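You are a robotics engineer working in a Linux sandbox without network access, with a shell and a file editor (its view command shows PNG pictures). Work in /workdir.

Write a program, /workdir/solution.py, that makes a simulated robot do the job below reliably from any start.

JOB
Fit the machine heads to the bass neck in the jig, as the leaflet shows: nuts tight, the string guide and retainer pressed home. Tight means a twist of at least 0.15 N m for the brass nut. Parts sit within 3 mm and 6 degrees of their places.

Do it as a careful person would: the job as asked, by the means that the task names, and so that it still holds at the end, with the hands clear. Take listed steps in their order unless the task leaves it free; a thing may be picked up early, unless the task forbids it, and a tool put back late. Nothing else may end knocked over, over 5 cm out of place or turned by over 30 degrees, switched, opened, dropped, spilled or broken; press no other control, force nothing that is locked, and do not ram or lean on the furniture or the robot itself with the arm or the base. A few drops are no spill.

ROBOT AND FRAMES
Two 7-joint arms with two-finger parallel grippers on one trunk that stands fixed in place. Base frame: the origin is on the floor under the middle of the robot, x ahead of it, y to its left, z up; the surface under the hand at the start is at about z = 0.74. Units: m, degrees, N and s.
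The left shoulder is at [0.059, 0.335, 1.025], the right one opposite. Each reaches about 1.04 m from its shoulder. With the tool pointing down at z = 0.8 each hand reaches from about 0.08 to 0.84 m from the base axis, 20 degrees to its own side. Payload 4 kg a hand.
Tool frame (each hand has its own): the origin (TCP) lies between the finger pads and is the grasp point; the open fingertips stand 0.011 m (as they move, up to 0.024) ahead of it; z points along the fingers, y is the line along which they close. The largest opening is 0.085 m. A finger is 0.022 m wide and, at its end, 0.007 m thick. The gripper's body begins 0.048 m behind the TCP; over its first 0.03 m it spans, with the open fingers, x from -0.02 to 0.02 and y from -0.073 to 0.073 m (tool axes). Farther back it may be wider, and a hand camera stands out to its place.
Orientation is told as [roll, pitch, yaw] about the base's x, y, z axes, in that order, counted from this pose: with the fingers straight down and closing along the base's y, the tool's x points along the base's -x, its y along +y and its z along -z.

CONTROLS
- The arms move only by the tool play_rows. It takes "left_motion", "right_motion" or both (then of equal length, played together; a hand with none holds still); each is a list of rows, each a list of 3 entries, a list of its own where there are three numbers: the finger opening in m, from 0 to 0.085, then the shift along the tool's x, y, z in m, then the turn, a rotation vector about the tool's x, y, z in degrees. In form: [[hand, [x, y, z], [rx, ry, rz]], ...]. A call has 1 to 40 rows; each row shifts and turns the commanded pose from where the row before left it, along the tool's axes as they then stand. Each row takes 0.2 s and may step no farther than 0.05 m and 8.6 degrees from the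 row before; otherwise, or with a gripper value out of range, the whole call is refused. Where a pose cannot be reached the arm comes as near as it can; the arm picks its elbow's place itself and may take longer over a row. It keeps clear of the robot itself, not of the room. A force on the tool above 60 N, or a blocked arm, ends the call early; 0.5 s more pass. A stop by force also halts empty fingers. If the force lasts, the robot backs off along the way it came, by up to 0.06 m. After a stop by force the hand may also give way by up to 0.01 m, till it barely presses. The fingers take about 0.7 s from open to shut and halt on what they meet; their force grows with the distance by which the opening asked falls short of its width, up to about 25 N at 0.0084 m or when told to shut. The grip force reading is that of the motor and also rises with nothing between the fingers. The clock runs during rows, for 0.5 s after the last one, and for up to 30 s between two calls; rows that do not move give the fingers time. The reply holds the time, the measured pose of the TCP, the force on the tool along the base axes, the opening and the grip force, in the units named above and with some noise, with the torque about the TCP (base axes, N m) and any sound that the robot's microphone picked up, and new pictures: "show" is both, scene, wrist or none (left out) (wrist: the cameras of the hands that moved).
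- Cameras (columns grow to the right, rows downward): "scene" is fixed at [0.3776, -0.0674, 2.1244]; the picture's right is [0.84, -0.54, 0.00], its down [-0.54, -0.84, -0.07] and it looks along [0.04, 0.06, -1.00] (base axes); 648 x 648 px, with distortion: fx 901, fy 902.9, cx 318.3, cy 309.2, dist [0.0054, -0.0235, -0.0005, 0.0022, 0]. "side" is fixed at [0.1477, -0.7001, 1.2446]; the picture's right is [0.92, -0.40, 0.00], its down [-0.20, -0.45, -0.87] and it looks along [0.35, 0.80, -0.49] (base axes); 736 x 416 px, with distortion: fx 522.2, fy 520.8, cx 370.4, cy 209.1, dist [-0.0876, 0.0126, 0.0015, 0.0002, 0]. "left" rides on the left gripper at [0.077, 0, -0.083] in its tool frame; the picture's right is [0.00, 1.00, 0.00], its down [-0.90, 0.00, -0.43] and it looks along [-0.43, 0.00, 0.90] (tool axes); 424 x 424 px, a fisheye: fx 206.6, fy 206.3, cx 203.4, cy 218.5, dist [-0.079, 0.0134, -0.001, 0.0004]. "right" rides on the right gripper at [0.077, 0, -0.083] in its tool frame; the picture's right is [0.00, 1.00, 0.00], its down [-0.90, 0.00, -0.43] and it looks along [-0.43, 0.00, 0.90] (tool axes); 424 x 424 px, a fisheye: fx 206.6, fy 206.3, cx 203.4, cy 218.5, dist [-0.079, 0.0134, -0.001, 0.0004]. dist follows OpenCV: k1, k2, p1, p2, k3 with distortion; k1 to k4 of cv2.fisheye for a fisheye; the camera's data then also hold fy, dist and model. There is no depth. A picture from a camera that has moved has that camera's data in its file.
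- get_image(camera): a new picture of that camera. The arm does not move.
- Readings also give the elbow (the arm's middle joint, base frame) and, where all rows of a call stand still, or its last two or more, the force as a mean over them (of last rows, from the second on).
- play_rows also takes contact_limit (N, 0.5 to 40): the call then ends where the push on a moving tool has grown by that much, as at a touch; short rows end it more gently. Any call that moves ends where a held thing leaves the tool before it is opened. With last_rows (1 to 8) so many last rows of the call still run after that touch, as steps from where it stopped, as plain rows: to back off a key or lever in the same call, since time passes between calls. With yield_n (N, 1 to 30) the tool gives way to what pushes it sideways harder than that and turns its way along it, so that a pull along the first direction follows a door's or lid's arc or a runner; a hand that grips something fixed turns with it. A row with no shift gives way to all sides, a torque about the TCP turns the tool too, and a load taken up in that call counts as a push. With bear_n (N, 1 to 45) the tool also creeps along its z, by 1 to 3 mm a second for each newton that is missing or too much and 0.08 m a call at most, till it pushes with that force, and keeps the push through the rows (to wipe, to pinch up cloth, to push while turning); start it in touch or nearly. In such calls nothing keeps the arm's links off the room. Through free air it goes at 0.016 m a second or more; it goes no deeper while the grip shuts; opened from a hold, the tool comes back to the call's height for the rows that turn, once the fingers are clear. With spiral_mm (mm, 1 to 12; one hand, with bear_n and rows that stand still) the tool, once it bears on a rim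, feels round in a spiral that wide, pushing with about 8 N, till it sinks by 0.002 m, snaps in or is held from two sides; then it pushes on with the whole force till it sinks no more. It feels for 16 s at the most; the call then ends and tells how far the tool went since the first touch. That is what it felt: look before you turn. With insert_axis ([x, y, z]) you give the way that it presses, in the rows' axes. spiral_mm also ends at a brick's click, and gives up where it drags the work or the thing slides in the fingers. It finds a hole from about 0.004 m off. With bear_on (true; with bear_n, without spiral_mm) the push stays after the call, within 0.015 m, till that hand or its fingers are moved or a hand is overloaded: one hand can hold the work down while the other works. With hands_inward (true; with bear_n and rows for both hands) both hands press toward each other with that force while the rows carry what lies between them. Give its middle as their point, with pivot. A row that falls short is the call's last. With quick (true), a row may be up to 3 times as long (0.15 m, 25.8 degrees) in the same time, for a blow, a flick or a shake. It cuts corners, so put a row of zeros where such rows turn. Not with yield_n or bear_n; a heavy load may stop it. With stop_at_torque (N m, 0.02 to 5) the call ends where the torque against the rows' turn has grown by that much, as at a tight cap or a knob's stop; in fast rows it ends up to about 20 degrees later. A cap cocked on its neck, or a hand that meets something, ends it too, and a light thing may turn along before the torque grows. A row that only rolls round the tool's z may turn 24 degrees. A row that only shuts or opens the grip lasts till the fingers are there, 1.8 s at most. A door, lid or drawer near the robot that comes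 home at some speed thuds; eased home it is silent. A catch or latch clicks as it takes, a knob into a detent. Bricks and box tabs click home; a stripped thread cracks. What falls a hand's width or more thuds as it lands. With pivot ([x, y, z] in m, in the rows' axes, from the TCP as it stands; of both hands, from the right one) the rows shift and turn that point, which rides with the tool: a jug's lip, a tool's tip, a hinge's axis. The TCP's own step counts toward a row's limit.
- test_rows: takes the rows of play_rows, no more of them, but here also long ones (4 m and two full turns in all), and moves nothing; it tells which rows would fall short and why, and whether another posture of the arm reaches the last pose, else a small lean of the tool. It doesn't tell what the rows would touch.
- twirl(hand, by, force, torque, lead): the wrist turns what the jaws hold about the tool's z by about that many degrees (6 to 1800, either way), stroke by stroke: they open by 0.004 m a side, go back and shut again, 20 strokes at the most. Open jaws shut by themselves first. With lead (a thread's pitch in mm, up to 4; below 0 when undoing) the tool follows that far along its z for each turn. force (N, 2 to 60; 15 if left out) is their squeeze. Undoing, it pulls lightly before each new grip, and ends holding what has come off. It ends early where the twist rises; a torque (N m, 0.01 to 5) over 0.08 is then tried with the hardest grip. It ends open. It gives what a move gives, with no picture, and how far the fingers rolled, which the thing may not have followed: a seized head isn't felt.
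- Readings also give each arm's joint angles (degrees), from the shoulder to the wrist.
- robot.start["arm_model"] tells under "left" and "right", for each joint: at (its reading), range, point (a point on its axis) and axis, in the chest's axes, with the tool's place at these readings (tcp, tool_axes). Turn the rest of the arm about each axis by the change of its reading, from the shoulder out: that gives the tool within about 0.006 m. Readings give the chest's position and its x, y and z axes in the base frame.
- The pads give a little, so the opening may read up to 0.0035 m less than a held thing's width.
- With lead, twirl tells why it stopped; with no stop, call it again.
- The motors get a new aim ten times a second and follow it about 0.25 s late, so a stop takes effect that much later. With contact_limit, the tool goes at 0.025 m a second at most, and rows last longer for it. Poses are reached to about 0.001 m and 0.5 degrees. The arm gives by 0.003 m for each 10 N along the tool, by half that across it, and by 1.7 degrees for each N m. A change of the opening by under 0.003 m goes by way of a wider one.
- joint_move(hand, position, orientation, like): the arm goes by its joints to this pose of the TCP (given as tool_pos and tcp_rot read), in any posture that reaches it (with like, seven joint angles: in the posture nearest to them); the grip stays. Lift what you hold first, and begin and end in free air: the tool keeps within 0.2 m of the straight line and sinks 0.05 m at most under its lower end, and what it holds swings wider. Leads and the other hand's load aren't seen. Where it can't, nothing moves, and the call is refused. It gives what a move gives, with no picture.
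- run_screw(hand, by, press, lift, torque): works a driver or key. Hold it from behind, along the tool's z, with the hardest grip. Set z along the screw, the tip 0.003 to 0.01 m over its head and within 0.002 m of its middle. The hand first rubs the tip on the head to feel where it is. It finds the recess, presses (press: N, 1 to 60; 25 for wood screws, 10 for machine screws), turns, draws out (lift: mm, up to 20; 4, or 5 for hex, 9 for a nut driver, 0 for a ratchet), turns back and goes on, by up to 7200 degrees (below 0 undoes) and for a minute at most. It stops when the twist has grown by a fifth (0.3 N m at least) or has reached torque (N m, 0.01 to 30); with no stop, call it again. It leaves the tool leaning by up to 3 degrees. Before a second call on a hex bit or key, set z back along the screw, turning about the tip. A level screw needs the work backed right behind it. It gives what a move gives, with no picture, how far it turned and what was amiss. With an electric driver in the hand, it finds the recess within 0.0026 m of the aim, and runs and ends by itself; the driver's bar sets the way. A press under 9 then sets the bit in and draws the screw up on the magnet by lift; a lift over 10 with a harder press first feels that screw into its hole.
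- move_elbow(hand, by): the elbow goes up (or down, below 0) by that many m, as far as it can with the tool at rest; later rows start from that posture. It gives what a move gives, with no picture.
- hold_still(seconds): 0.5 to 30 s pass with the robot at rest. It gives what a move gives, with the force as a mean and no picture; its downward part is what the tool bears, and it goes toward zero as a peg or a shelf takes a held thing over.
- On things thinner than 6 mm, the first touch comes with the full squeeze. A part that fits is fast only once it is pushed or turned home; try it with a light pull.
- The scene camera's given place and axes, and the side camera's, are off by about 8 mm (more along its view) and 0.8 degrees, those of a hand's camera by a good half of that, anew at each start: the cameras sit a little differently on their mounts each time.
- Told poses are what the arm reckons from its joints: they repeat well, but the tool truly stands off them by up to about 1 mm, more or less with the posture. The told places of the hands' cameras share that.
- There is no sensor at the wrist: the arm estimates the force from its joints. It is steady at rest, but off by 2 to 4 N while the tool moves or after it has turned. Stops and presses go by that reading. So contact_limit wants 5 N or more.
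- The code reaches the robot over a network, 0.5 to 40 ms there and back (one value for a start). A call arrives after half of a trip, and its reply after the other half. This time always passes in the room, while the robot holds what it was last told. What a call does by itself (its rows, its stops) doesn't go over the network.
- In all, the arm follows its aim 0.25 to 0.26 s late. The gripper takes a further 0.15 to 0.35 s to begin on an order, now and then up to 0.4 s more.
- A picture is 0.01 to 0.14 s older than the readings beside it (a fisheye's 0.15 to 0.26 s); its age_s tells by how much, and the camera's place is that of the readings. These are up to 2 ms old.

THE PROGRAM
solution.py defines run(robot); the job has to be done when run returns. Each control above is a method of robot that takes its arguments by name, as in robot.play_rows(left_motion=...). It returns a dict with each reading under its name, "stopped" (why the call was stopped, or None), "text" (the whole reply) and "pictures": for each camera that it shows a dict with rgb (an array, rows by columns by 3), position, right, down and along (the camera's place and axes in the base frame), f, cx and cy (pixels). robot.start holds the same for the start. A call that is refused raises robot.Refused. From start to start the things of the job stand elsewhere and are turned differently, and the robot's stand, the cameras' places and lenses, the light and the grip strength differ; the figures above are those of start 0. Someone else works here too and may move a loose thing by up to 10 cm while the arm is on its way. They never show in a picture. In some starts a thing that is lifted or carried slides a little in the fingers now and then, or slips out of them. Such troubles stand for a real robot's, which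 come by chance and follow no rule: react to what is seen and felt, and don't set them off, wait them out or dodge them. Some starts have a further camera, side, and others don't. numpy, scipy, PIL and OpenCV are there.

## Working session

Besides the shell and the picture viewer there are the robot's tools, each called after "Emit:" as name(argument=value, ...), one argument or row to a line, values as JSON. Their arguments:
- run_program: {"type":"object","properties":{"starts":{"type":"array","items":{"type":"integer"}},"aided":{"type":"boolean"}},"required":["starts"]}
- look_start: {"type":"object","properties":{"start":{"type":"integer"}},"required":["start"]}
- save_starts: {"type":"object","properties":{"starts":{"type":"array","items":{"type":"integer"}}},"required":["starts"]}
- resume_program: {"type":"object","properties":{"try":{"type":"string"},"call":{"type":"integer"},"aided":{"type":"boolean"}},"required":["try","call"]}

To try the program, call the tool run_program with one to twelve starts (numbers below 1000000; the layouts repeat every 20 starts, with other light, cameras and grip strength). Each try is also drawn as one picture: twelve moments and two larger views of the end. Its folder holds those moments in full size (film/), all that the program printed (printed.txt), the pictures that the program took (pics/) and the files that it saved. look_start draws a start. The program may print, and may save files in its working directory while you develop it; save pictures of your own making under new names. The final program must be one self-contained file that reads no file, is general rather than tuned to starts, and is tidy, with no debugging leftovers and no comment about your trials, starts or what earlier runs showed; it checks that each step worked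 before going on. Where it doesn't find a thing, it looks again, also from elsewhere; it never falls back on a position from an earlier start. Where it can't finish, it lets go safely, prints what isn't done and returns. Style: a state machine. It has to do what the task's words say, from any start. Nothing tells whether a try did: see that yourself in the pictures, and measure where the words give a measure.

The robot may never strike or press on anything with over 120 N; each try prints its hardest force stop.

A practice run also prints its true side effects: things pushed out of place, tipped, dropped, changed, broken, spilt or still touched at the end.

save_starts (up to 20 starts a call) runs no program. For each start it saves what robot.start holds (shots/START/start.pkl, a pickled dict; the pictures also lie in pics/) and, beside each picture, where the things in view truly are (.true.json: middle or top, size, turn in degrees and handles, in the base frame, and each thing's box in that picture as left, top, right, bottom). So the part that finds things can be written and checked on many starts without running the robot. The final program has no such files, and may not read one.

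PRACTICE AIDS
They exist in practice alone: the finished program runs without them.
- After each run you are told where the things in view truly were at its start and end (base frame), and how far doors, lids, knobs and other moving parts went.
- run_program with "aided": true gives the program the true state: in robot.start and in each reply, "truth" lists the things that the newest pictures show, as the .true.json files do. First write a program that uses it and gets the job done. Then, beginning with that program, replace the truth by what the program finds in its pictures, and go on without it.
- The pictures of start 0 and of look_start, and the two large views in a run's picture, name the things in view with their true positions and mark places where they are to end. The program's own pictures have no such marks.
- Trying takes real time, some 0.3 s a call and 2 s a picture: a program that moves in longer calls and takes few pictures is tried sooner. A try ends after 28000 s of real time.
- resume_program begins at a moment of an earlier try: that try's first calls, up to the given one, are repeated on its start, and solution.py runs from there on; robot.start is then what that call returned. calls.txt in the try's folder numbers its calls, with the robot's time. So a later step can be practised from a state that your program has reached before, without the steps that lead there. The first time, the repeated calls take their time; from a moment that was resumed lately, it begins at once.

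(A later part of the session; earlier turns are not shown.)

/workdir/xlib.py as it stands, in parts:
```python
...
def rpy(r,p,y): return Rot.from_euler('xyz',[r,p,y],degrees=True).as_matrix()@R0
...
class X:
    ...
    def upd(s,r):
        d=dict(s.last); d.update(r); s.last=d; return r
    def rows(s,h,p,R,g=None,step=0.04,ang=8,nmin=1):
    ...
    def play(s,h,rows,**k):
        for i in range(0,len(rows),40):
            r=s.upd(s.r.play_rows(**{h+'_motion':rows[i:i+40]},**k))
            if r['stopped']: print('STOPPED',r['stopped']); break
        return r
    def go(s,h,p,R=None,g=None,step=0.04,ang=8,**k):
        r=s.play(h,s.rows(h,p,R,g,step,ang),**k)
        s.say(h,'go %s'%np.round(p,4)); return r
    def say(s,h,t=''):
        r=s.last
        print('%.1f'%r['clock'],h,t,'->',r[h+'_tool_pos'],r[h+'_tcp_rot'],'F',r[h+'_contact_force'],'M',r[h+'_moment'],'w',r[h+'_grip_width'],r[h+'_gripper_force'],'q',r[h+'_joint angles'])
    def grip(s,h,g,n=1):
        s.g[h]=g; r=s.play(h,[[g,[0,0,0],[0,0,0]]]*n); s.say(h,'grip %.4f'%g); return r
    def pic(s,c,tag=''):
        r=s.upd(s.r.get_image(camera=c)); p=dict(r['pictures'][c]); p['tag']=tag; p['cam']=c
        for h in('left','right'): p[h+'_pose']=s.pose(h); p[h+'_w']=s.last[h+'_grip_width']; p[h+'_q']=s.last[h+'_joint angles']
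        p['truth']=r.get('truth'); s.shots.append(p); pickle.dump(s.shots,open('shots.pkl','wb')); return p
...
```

View /workdir/v/a.png

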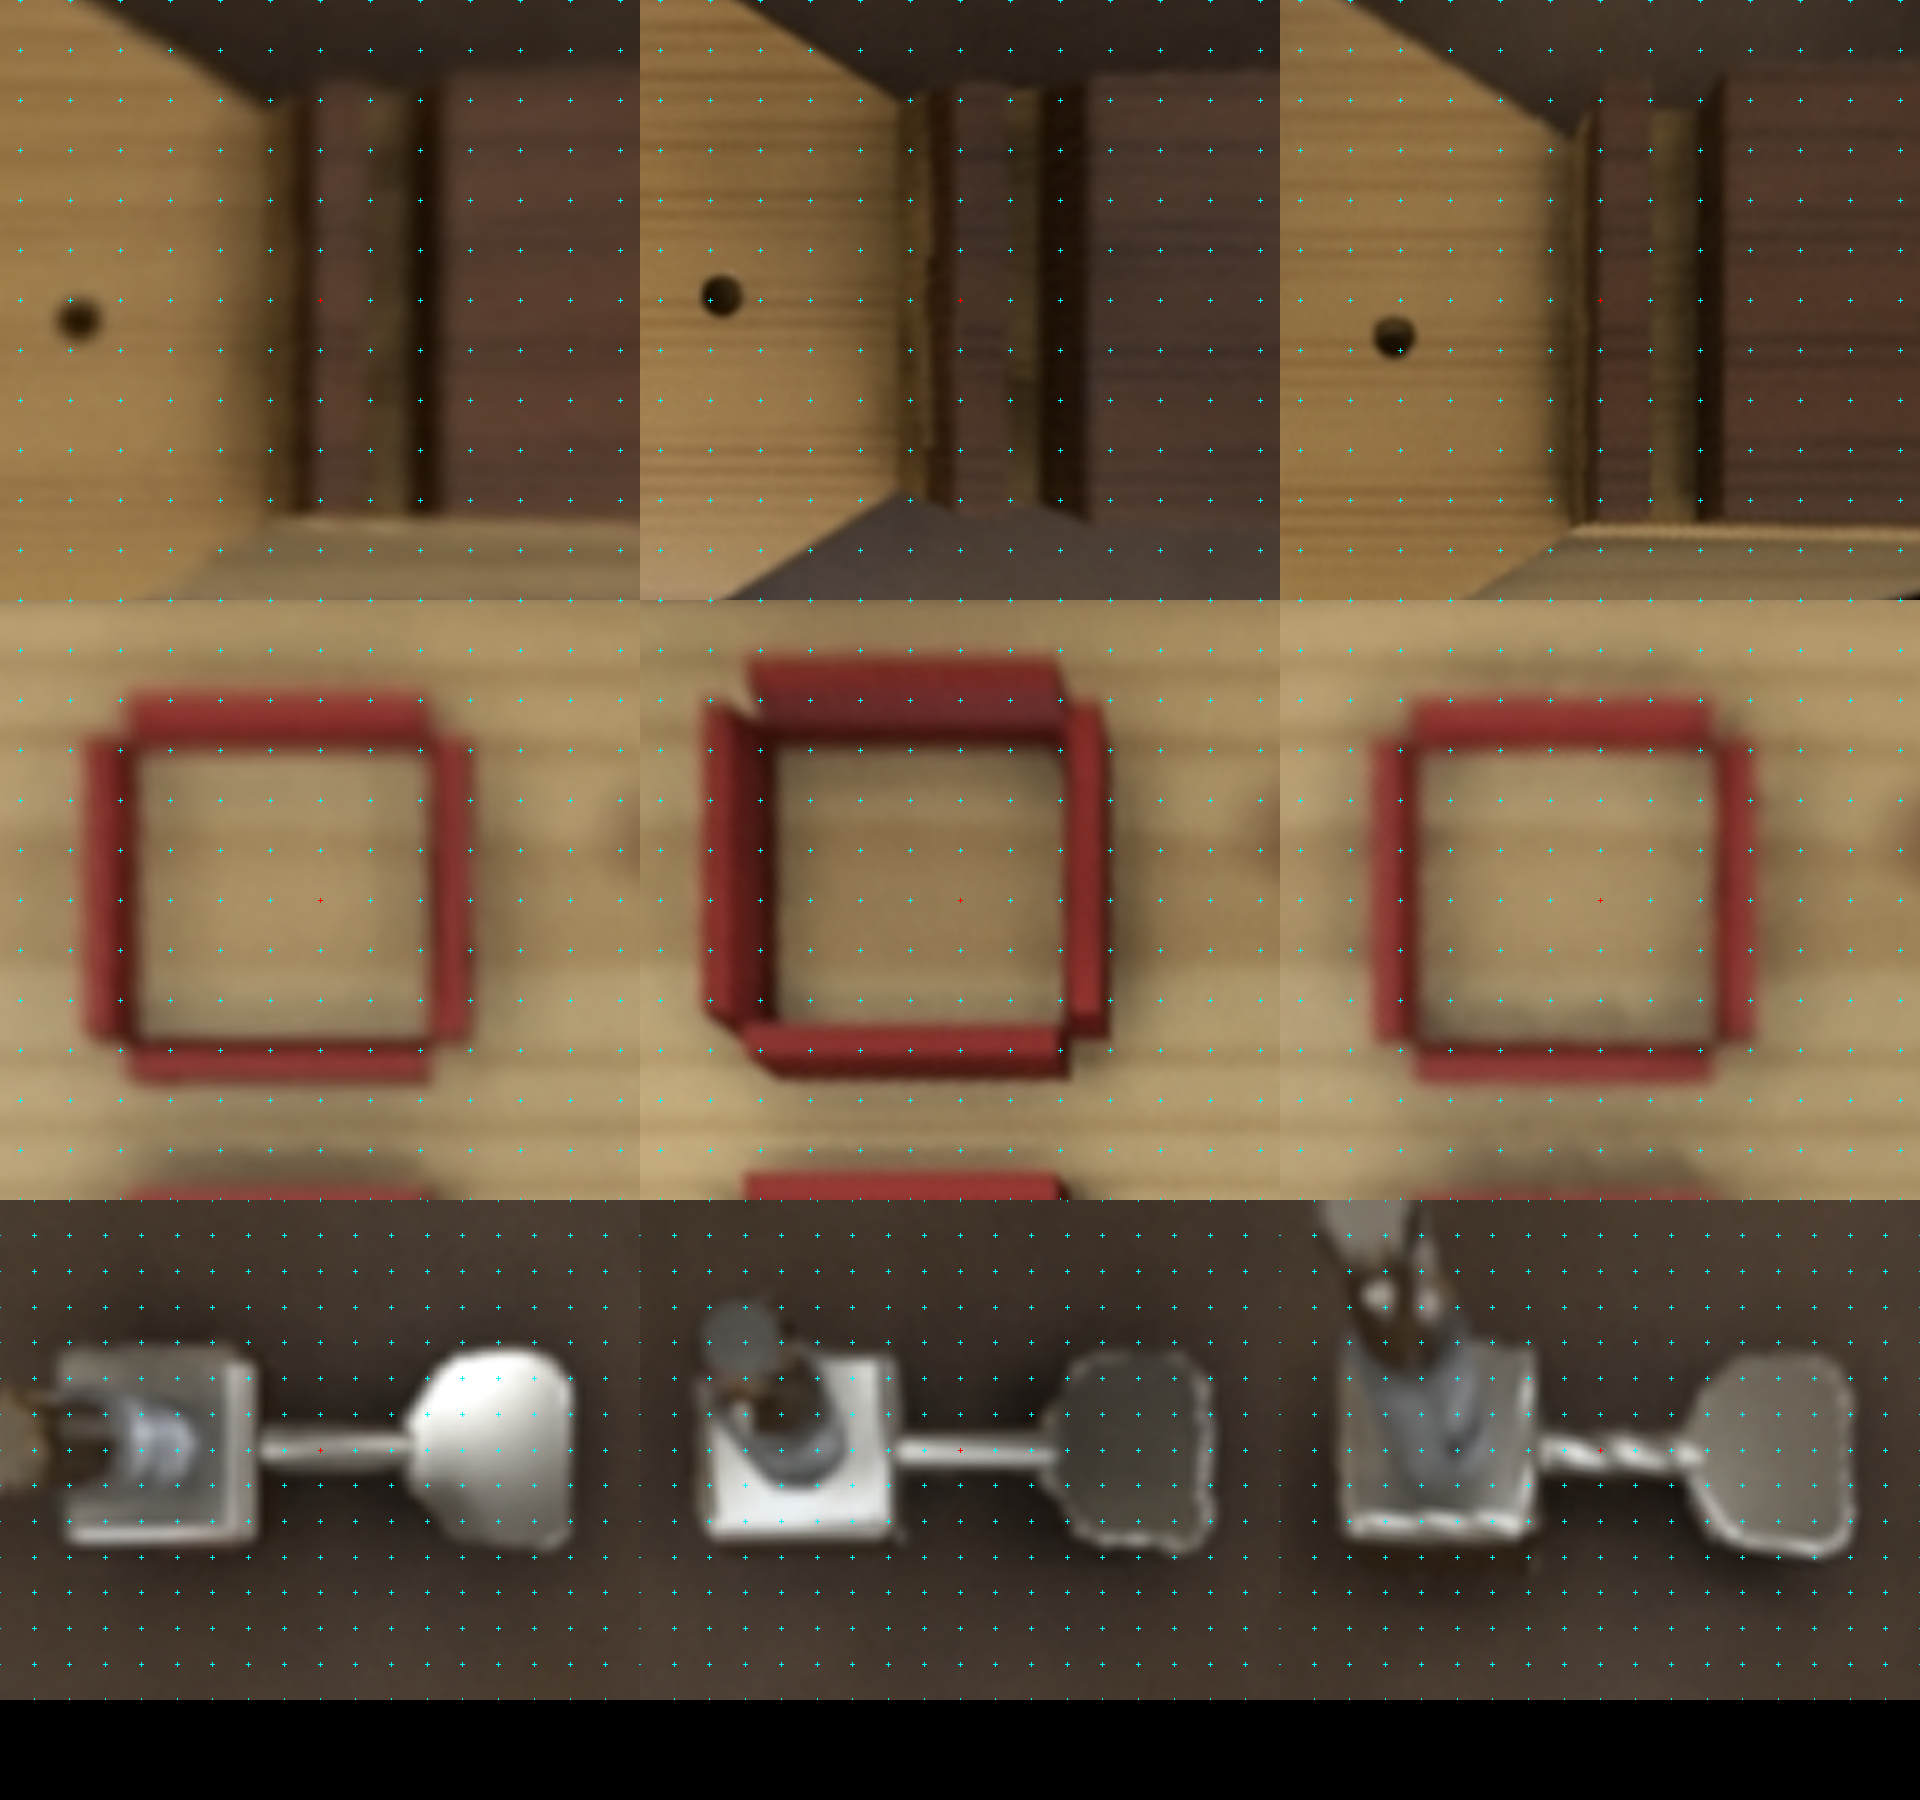

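View /workdir/v/b.png

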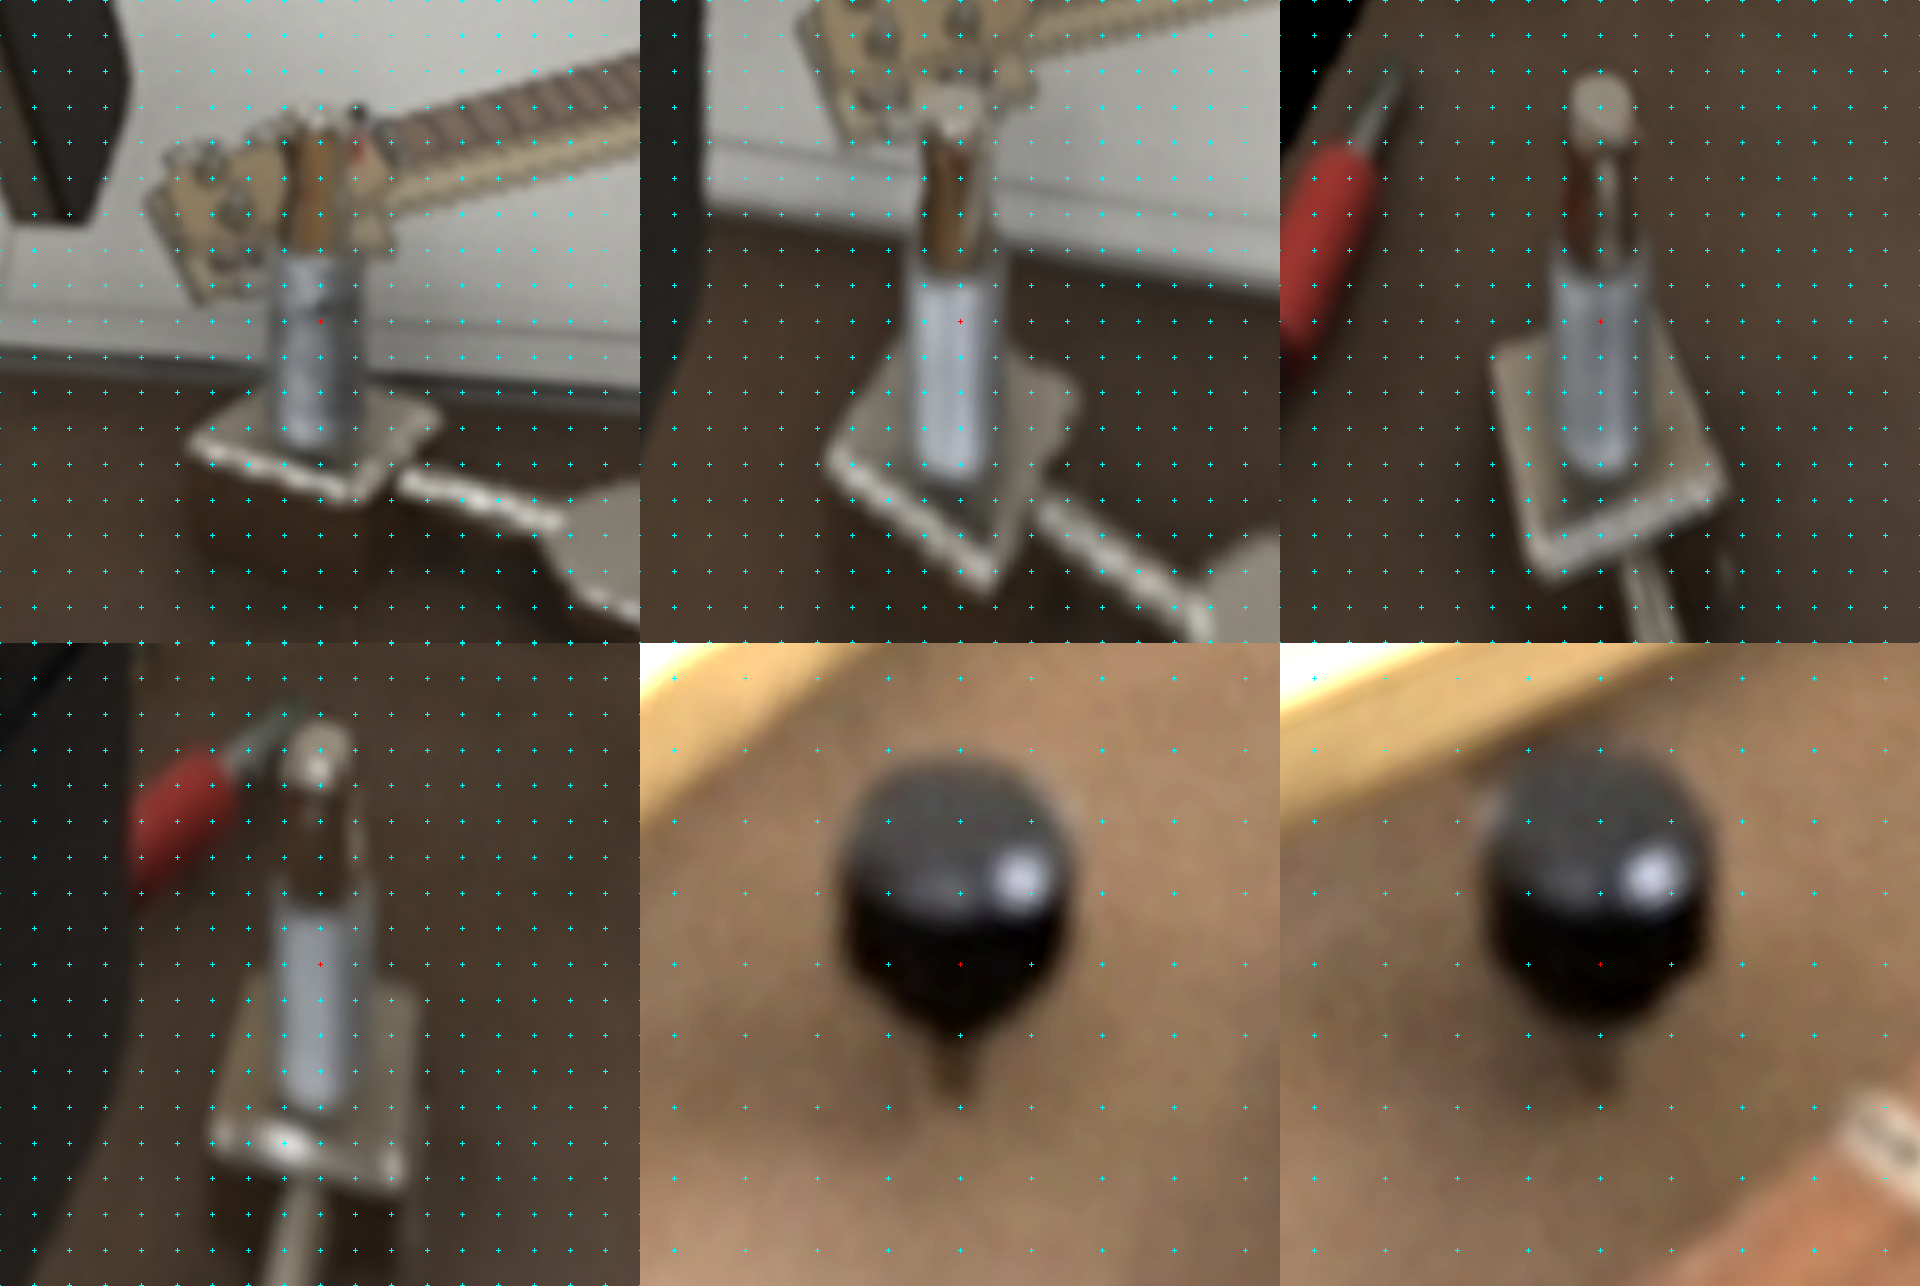

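```bash
cd /workdir; cat > solution.py <<'E'
import sys; sys.path.insert(0,'/workdir')
from xlib import *
def look(x,h,t,yaw,pitch,d,off=12,tag=''):
    R=rpy(0,pitch,yaw)
    a=np.radians(25.5-off); dirn=R@[-np.sin(a),0,np.cos(a)]
    p=np.array(t)-d*dirn-R@[0.077,0,-0.083]
    x.play(h,x.rows(h,p,R)+[[x.g[h],[0,0,0],[0,0,0]]]); x.say(h)
    x.pic(h,tag)
def extra(r): print('   ',[l for l in r['text'].split('\n') if not l.startswith(('left_','right_','chest','clock'))], r['stopped'])
def run(robot):
    t0=time.time(); print('t0',time.ctime())
    st=int(os.getcwd().split('start')[-1])
    x=X(robot); Z=[0,0,0]
    if st==20:
        h='left'
        x.go(h,[0.46,0.28,0.82],rpy(0,0,60))
        for i in range(3): x.grip(h,0.085,2)
        for i in range(8): x.play(h,[[0.085,[0.0002,0,0],Z]]); x.say(h,'+.2')
        for i in range(4): x.play(h,[[0.085,[-0.0004,0,0],Z]]); x.say(h,'-.4')
        for i in range(3): x.go(h,[0.46,0.28,0.82],rpy(0,0,60))
        for g in (0.085,0.06,0.04,0.025,0.012,0.0):
            x.go(h,[0.46,0.28,0.772],rpy(0,0,60)); r=x.grip(h,g); 
            if g in(0.025,0.0): x.pic(h,'g%.3f'%g)
            r=x.go(h,[0.46,0.28,0.745],rpy(0,0,60),step=0.001,contact_limit=6); extra(r)
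            r=x.upd(robot.hold_still(seconds=0.5)); x.say(h,'hold'); extra(r)
        x.go(h,[0.46,0.28,0.9],rpy(0,0,60),g=0.03)
        r=robot.test_rows(left_motion=[[0.03,Z,[0,0,170]]]); print(r)
        r=robot.test_rows(left_motion=[[0.03,[0.1,0,0],[0,0,-170]],[0.03,[0,0,0],[0,0,-30]]]); print(r)
        r=robot.test_rows(left_motion=[[0.03,[-0.7,0,0],[0,0,0]]]); print(r)
        r=x.upd(robot.joint_move(hand=h,position=[0.5,0.2,0.9],orientation=[0,0,-90])); x.say(h,'jm'); extra(r)
        r=x.upd(robot.move_elbow(hand=h,by=0.1)); x.say(h,'elbow'); extra(r)
        try:
            r=x.upd(robot.twirl(hand=h,by=90,lead=1.5)); x.say(h,'twirl'); extra(r)
        except robot.Refused as e: print('refused',e)
    else:
        x.go('left',[0.45,0.4,1.02],rpy(0,0,30))
        for t in robot.start['truth']:
            if t['name']=='brass nut' and (t['tilt'] or t['centre'][2]>0.75):
                look(x,'right',t['centre'],-20,0,0.16,off=20,tag='nut')
                look(x,'right',t['centre'],-80,0,0.16,off=0,tag='nut')
    print('real',time.time()-t0, time.ctime())
E
```

```text
(no output)
```

Emit:
run_program(
  starts=[20,4,7,6],
  aided=true,
)

```text
start 20: the program ran to its end; ended at 69 s after 52 calls; force stops 0; side effects: none; picture: runs/004_start20/film.png
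truly, at the start (base frame, m): machine head middle [0.595, 0.132, 0.77], turned -21.0 degrees; machine head middle [0.408, 0.398, 0.77], turned -63.0 degrees; machine head middle [0.328, 0.317, 0.77], turned -69.0 degrees; machine head middle [0.572, 0.299, 0.77], turned 4.0 degrees; bass neck middle [0.348, -0.079, 0.774], turned -88.0 degrees; washer middle [0.606, -0.02, 0.758], turned -90.0 degrees; washer middle [0.606, -0.074, 0.758], turned -90.0 degrees; washer middle [0.606, -0.128, 0.758], turned -90.0 degrees; washer middle [0.606, -0.182, 0.758], turned -90.0 degrees; brass nut middle [0.433, 0.037, 0.744], turned -41.0 degrees; brass nut middle [0.277, 0.015, 0.744], turned 16.0 degrees; brass nut middle [0.482, -0.306, 0.744], turned -165.0 degrees; brass nut middle [0.434, -0.176, 0.744], turned -39.0 degrees; white string guide middle [0.584, 0.043, 0.745], turned 131.0 degrees; black string retainer middle [0.426, -0.067, 0.75], turned 38.0 degrees; cork neck cradle middle [0.348, -0.078, 0.751], turned -88.0 degrees
truly, at the end (base frame, m): machine head middle [0.595, 0.132, 0.77], turned -21.0 degrees; machine head middle [0.408, 0.398, 0.77], turned -63.0 degrees; machine head middle [0.328, 0.317, 0.77], turned -69.0 degrees; machine head middle [0.572, 0.299, 0.77], turned 4.0 degrees; bass neck middle [0.348, -0.079, 0.774], turned -88.0 degrees; washer middle [0.606, -0.02, 0.758], turned -90.0 degrees; washer middle [0.606, -0.074, 0.758], turned -90.0 degrees; washer middle [0.606, -0.128, 0.758], turned -90.0 degrees; washer middle [0.606, -0.182, 0.758], turned -90.0 degrees; brass nut middle [0.433, 0.037, 0.744], turned -41.0 degrees; brass nut middle [0.277, 0.015, 0.744], turned 16.0 degrees; brass nut middle [0.482, -0.306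, 0.744], turned -165.0 degrees; brass nut middle [0.434, -0.176, 0.744], turned -39.0 degrees; white string guide middle [0.584, 0.043, 0.745], turned 131.0 degrees; black string retainer middle [0.426, -0.067, 0.75], turned 38.0 degrees; neck leaflet middle [0.741, 0.021, 0.873], turned -89.0 degrees
lt': 0, 'foot_top_z': [0.74, 0.799]}, {'name': 'bass neck', 'centre': [0.348, -0.079, 0.774], 'size': [0.498, 0.084, 0.025], 'yaw': -88.0, 'tilt': 0, 'foot_top_z': [0.762, 0.787]}, {'name': 'washer', 'centre': [0.606, -0.02, 0.758], 'size': [0.025, 0.024, 0.002], 'yaw': -90.0, 'tilt': 0, 'foot_top_z': [0.757, 0.759]}, {'name': 'washer', 'centre': [0.606, -0.074, 0.758], 'size': [0.025, 0.024, 0.002], 'yaw': -90.0, 'tilt': 0, 'foot_top_z': [0.757, 0.759]}, {'name': 'washer', 'centre': [0.606, -0.128, 0.758], 'size': [0.025, 0.024, 0.002], 'yaw': -90.0, 'tilt': 0, 'foot_top_z': [0.757, 0.759]}, {'name': 'washer', 'centre': [0.606, -0.182, 0.758], 'size': [0.025, 0.024, 0.002], 'yaw': -90.0, 'tilt': 0, 'foot_top_z': [0.757, 0.759]}, {'name': 'brass nut', 'centre': [0.433, 0.037, 0.744], 'size': [0.021, 0.024, 0.008], 'yaw': -41.0, 'tilt': 0, 'foot_top_z': [0.74, 0.748]}, {'name': 'brass nut', 'centre': [0.277, 0.015, 0.744], 'size': [0.021, 0.024, 0.008], 'yaw': 16.0, 'tilt': 0, 'foot_top_z': [0.74, 0.748]}, {'name': 'brass nut', 'centre': [0.482, -0.306, 0.744], 'size': [0.021, 0.024, 0.008], 'yaw': -165.0, 'tilt': 0, 'foot_top_z': [0.74, 0.748]}, {'name': 'brass nut', 'centre': [0.434, -0.176, 0.744], 'size': [0.021, 0.024, 0.008], 'yaw': -39.0, 'tilt': 0, 'foot_top_z': [0.74, 0.748]}, {'name': 'white string guide', 'centre': [0.584, 0.043, 0.745], 'size': [0.005, 0.044, 0.01], 'yaw': 131.0, 'tilt': 0, 'foot_top_z': [0.74, 0.75]}, {'name': 'black string retainer', 'centre':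 [0.426, -0.067, 0.75], 'size': [0.017, 0.017, 0.02], 'yaw': 38.0, 'tilt': 0, 'foot_top_z': [0.74, 0.76]}, {'name': 'red patch plug', 'centre': [0.46, 0.462, 0.747], 'size': [0.014, 0.014, 0.07], 'yaw': -90.0, 'tilt': 90, 'foot_top_z': [0.74, 0.754]}], 'pictures': {}}
65.3 left jm -> [0.4998, 0.2002, 0.9] [0.0, 0.3, -90.1] F [-1.3, 0.6, 0.0] M [0.0, -0.14, 0.01] w 0.03 0.0 q [46.3, 34.3, 46.1, 98.0, -27.6, 59.8, -80.8]
    [] None
66.6 left elbow -> [0.4999, 0.2002, 0.9] [0.0, 0.3, -90.1] F [-0.8, 0.8, -0.8] M [-0.07, 0.11, 0.06] w 0.03 0.0 q [36.7, 30.8, 30.3, 97.6, -17.7, 56.5, -90.0]
    ['left hand out of reach, approached as far as the arm can: row 1'] None
69.3 left twirl -> [0.4999, 0.2002, 0.9] [0.0, 0.3, -90.1] F [-1.0, 0.1, -0.5] M [0.02, 0.06, 0.02] w 0.0 18.6 q [36.8, 30.8, 30.3, 97.6, -17.7, 56.5, -90.0]
    ['fingers rolled: 0.0', 'strokes: 0', 'stopped: the jaws are shut, and hold nothing'] the jaws are shut, and hold nothing
real 46.14454770088196 Wed Dec 23 03:26:42 2026

start 4: the program ran to its end; ended at 12 s after 9 calls; force stops 0; side effects: none; picture: runs/004_start4/film.png
truly, at the start (base frame, m): machine head middle [0.626, 0.258, 0.77], turned -8.0 degrees; machine head middle [0.366, 0.298, 0.77], turned 24.0 degrees; machine head middle [0.397, 0.21, 0.77], turned 94.0 degrees; machine head middle [0.502, 0.153, 0.77], turned -38.0 degrees; bass neck middle [0.292, -0.154, 0.774], turned -90.0 degrees; washer middle [0.558, -0.134, 0.758], turned -93.0 degrees; washer middle [0.555, -0.188, 0.758], turned -93.0 degrees; washer middle [0.552, -0.241, 0.758], turned -93.0 degrees; washer middle [0.549, -0.295, 0.758], turned -93.0 degrees; brass nut middle [0.52, -0.08, 0.744], turned 104.0 degrees; brass nut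 middle [0.227, -0.095, 0.744], turned -142.0 degrees; brass nut middle [0.372, 0.038, 0.75], turned 164.0 degrees; brass nut middle [0.464, -0.153, 0.751], turned -136.0 degrees; white string guide middle [0.304, 0.132, 0.745], turned 33.0 degrees; black string retainer middle [0.44, -0.397, 0.75], turned 145.0 degrees; green parts board middle [0.531, -0.252, 0.748], turned -93.0 degrees
truly, at the end (base frame, m): machine head middle [0.626, 0.258, 0.77], turned -8.0 degrees; machine head middle [0.366, 0.298, 0.77], turned 24.0 degrees; machine head middle [0.397, 0.21, 0.77], turned 94.0 degrees; machine head middle [0.502, 0.153, 0.77], turned -38.0 degrees; bass neck middle [0.292, -0.154, 0.774], turned -90.0 degrees; washer middle [0.558, -0.134, 0.758], turned -93.0 degrees; washer middle [0.555, -0.188, 0.758], turned -93.0 degrees; washer middle [0.552, -0.241, 0.758], turned -93.0 degrees; washer middle [0.549, -0.295, 0.758], turned -93.0 degrees; brass nut middle [0.52, -0.08, 0.744], turned 104.0 degrees; brass nut middle [0.227, -0.095, 0.744], turned -142.0 degrees; brass nut middle [0.372, 0.038, 0.75], turned 164.0 degrees; brass nut middle [0.464, -0.153, 0.751], turned -136.0 degrees; white string guide middle [0.304, 0.132, 0.745], turned 33.0 degrees; black string retainer middle [0.44, -0.397, 0.75], turned 145.0 degrees; green parts board middle [0.531, -0.252, 0.748], turned -93.0 degrees
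t0 Wed Dec 23 03:25:53 2026
2.3 left go [0.45 0.4  1.02] -> [0.4504, 0.3996, 1.0195] [0.0, 0.0, 29.7] F [-0.6, 1.7, 1.8] M [-0.09, 0.2, 0.01] w 0.0852 0.0 q [-23.6, 14.7, -16.9, 95.2, 4.5, 70.8, 156.0]
4.8 right  -> [0.4296, 0.0172, 0.8259] [-0.2, -0.1, -19.8] F [0.4, 1.5, -1.4] M [-0.2, 0.09, 0.09] w 0.0852 0.1 q [22.7, 46.0, -34.7, 90.3, 30.7, 53.7, 92.3]
7.1 right  -> [0.3739, 0.0298, 0.8125] [0.0, 0.1, -80.3] F [5.7, 5.1, -2.4] M [-0.47, 0.83, -0.07] w 0.0852 0.0 q [36.8, 40.6, -18.5, 97.9, 17.1, 44.3, 36.3]
9.5 right  -> [0.5222, -0.174, 0.8261] [0.3, 0.0, -19.9] F [1.1, 1.4, -0.8] M [-0.12, 0.27, 0.03] w 0.0852 0.0 q [-4.3, 44.7, -37.3, 94.8, 32.7, 51.6, 114.3]
11.8 right  -> [0.4651, -0.1608, 0.813] [-0.2, -0.1, -80.0] F [3.3, 5.8, -1.7] M [-0.79, 0.56, -0.12] w 0.0852 0.2 q [8.5, 37.6, -20.8, 105.3, 19.4, 40.9, 59.8]
real 11.572354078292847 Wed Dec 23 03:26:05 2026

start 7: the program ran to its end; ended at 20 s after 17 calls; force stops 0; side effects: none; picture: runs/004_start7/film.png
truly, at the start (base frame, m): machine head middle [0.351, 0.308, 0.77], turned -68.0 degrees; machine head middle [0.353, 0.116, 0.77], turned -7.0 degrees; machine head middle [0.554, 0.126, 0.77], turned 18.0 degrees; machine head middle [0.459, 0.193, 0.77], turned 127.0 degrees; bass neck middle [0.276, -0.208, 0.774], turned -92.0 degrees; washer middle [0.556, -0.12, 0.758], turned -90.0 degrees; washer middle [0.556, -0.174, 0.758], turned -90.0 degrees; washer middle [0.556, -0.228, 0.758], turned -90.0 degrees; washer middle [0.556, -0.282, 0.758], turned -90.0 degrees; brass nut middle [0.487, -0.264, 0.749], turned 116.0 degrees; brass nut middle [0.452, -0.031, 0.756], turned -160.0 degrees; brass nut middle [0.405, -0.154, 0.75], turned 42.0 degrees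; brass nut middle [0.496, 0.023, 0.751], turned -110.0 degrees; white string guide middle [0.682, 0.146, 0.745], turned 163.0 degrees; black string retainer middle [0.396, -0.335, 0.75], turned -148.0 degrees; neck leaflet middle [0.693, -0.176, 0.873], turned -90.0 degrees
truly, at the end (base frame, m): machine head middle [0.351, 0.308, 0.77], turned -68.0 degrees; machine head middle [0.353, 0.116, 0.77], turned -7.0 degrees; machine head middle [0.554, 0.126, 0.77], turned 18.0 degrees; machine head middle [0.459, 0.193, 0.77], turned 127.0 degrees; bass neck middle [0.276, -0.208, 0.774], turned -92.0 degrees; washer middle [0.556, -0.12, 0.758], turned -90.0 degrees; washer middle [0.556, -0.174, 0.758], turned -90.0 degrees; washer middle [0.556, -0.228, 0.758], turned -90.0 degrees; washer middle [0.556, -0.282, 0.758], turned -90.0 degrees; brass nut middle [0.487, -0.264, 0.749], turned 116.0 degrees; brass nut middle [0.452, -0.031, 0.756], turned -160.0 degrees; brass nut middle [0.405, -0.154, 0.75], turned 42.0 degrees; brass nut middle [0.496, 0.023, 0.751], turned -110.0 degrees; white string guide middle [0.682, 0.146, 0.745], turned 163.0 degrees; black string retainer middle [0.396, -0.335, 0.75], turned -148.0 degrees; green parts board middle [0.535, -0.24, 0.748], turned -90.0 degrees
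t0 Wed Dec 23 03:25:55 2026
1.6 left go [0.45 0.4  1.02] -> [0.4493, 0.4005, 1.02] [-0.3, -0.1, 29.9] F [-3.0, -1.2, -0.1] M [0.39, -0.41, 0.06] w 0.0851 0.1 q [-26.7, 14.8, -20.6, 95.4, 5.3, 70.6, 155.1]
3.7 right  -> [0.5449, -0.286, 0.8256] [-0.1, 0.0, -20.1] F [0.5, 0.1, -0.8] M [0.21, 0.08, -0.14] w 0.0851 0.1 q [-17.2, 44.6, -36.7, 94.7, 32.4, 51.8, 127.7]
6.1 right  -> [0.4881, -0.2712, 0.8104] [0.0, -0.1, -80.0] F [-0.4, 2.2, -1.6] M [-0.1, 0.09, 0.01] w 0.0851 0.0 q [-6.1, 37.0, -20.3, 107.0, 19.4, 39.3, 74.4]
8.4 right  -> [0.5097, -0.052, 0.8323] [0.0, 0.0, -20.0] F [-0.5, -0.7, 0.0] M [0.19, 0.01, 0.0] w 0.0851 0.1 q [11.5, 47.9, -35.9, 85.2, 31.2, 57.1, 104.4]
10.8 right  -> [0.4535, -0.039, 0.8172] [0.1, -0.1, -79.9] F [-0.3, 1.8, -1.5] M [0.04, 0.11, -0.04] w 0.0851 0.0 q [23.9, 41.5, -19.9, 95.2, 18.3, 46.5, 48.2]
13.1 right  -> [0.4628, -0.1752, 0.8258] [0.5, 0.1, -20.0] F [1.0, 1.9, -1.1] M [-0.17, 0.2, 0.0] w 0.0851 0.0 q [-4.8, 39.6, -38.3, 106.2, 33.0, 45.5, 109.1]
15.5 right  -> [0.4062, -0.1625, 0.8115] [-0.1, 0.0, -80.0] F [-1.4, 0.5, -2.8] M [0.16, -0.07, -0.05] w 0.0851 0.3 q [11.4, 32.8, -19.7, 116.0, 18.8, 34.4, 56.2]
18.0 right  -> [0.5541, 0.0022, 0.8267] [-0.1, 0.1, -20.0] F [-1.4, 0.3, -0.1] M [0.1, -0.22, -0.03] w 0.0851 0.0 q [17.7, 55.4, -34.9, 68.8, 31.3, 65.0, 106.3]
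20.3 right  -> [0.4979, 0.0149, 0.8121] [0.0, -0.1, -80.1] F [-0.4, 2.5, -2.9] M [-0.2, 0.24, -0.05] w 0.0851 0.0 q [27.2, 49.0, -20.2, 79.8, 18.7, 54.5, 48.1]
real 18.53048348426819 Wed Dec 23 03:26:14 2026

start 6: the program ran to its end; ended at 13 s after 9 calls; force stops 0; side effects: none; picture: runs/004_start6/film.png
truly, at the start (base frame, m): machine head middle [0.699, 0.033, 0.77], turned 158.0 degrees; machine head middle [0.421, 0.195, 0.77], turned 109.0 degrees; machine head middle [0.685, 0.171, 0.77], turned 171.0 degrees; machine head middle [0.598, 0.208, 0.77], turned -8.0 degrees; bass neck middle [0.401, -0.166, 0.774], turned -92.0 degrees; washer middle [0.706, -0.12, 0.758], turned -90.0 degrees; washer middle [0.706, -0.174, 0.758], turned -90.0 degrees; washer middle [0.706, -0.228, 0.758], turned -90.0 degrees; washer middle [0.706, -0.282, 0.758], turned -90.0 degrees; brass nut middle [0.49, -0.258, 0.744], turned -168.0 degrees; brass nut middle [0.611, -0.376, 0.744], turned 80.0 degrees; brass nut middle [0.615, -0.077, 0.75], turned 92.0 degrees; brass nut middle [0.601, -0.193, 0.756], turned 98.0 degrees; white string guide middle [0.772, 0.288, 0.745], turned -59.0 degrees; black string retainer middle [0.555, -0.341, 0.75], turned 58.0 degrees; cork neck cradle middle [0.401, -0.165, 0.751], turned -92.0 degrees
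truly, at the end (base frame, m): machine head middle [0.699, 0.033, 0.77], turned 158.0 degrees; machine head middle [0.421, 0.195, 0.77], turned 109.0 degrees; machine head middle [0.685, 0.171, 0.77], turned 171.0 degrees; machine head middle [0.598, 0.208, 0.77], turned -8.0 degrees; bass neck middle [0.401, -0.166, 0.774], turned -92.0 degrees; washer middle [0.706, -0.12, 0.758], turned -90.0 degrees; washer middle [0.706, -0.174, 0.758], turned -90.0 degrees; washer middle [0.706, -0.228, 0.758], turned -90.0 degrees; washer middle [0.706, -0.282, 0.758], turned -90.0 degrees; brass nut middle [0.49, -0.258, 0.744], turned -168.0 degrees; brass nut middle [0.611, -0.376, 0.744], turned 80.0 degrees; brass nut middle [0.615, -0.077, 0.75], turned 92.0 degrees; brass nut middle [0.601, -0.193, 0.756], turned 98.0 degrees; white string guide middle [0.772, 0.288, 0.745], turned -59.0 degrees; black string retainer middle [0.555, -0.341, 0.75], turned 58.0 degrees; green parts board middle [0.685, -0.24, 0.748], turned -90.0 degrees
t0 Wed Dec 23 03:25:52 2026
2.7 left go [0.45 0.4  1.02] -> [0.4511, 0.3995, 1.0198] [-0.1, -0.1, 30.0] F [1.3, 0.0, 0.9] M [-0.06, 0.3, -0.06] w 0.0853 0.0 q [-36.3, 16.9, -34.1, 94.7, 9.8, 71.3, 150.2]
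5.6 right  -> [0.672, -0.0978, 0.8266] [-0.1, -0.3, -19.8] F [-0.8, -1.9, -2.0] M [0.37, -0.05, -0.23] w 0.0853 0.2 q [3.2, 69.0, -57.3, 50.2, 53.0, 80.9, 116.1]
8.0 right  -> [0.6174, -0.0852, 0.8118] [-0.3, 0.0, -80.3] F [-1.0, -1.4, -0.9] M [0.2, -0.08, -0.05] w 0.0853 0.1 q [3.7, 62.2, -47.8, 65.1, 44.0, 70.2, 50.4]
10.4 right  -> [0.6598, -0.2146, 0.8316] [0.3, 0.2, -19.8] F [-1.0, 0.1, -1.0] M [0.02, -0.23, -0.25] w 0.0853 0.0 q [-12.3, 65.1, -59.7, 63.8, 53.1, 76.9, 119.8]
12.8 right  -> [0.6021, -0.1999, 0.8179] [0.1, -0.2, -80.0] F [0.1, 0.0, -2.0] M [0.14, 0.05, -0.06] w 0.0853 0.0 q [-10.8, 56.8, -49.2, 79.0, 44.9, 64.4, 55.3]
real 11.574453592300415 Wed Dec 23 03:26:04 2026
```

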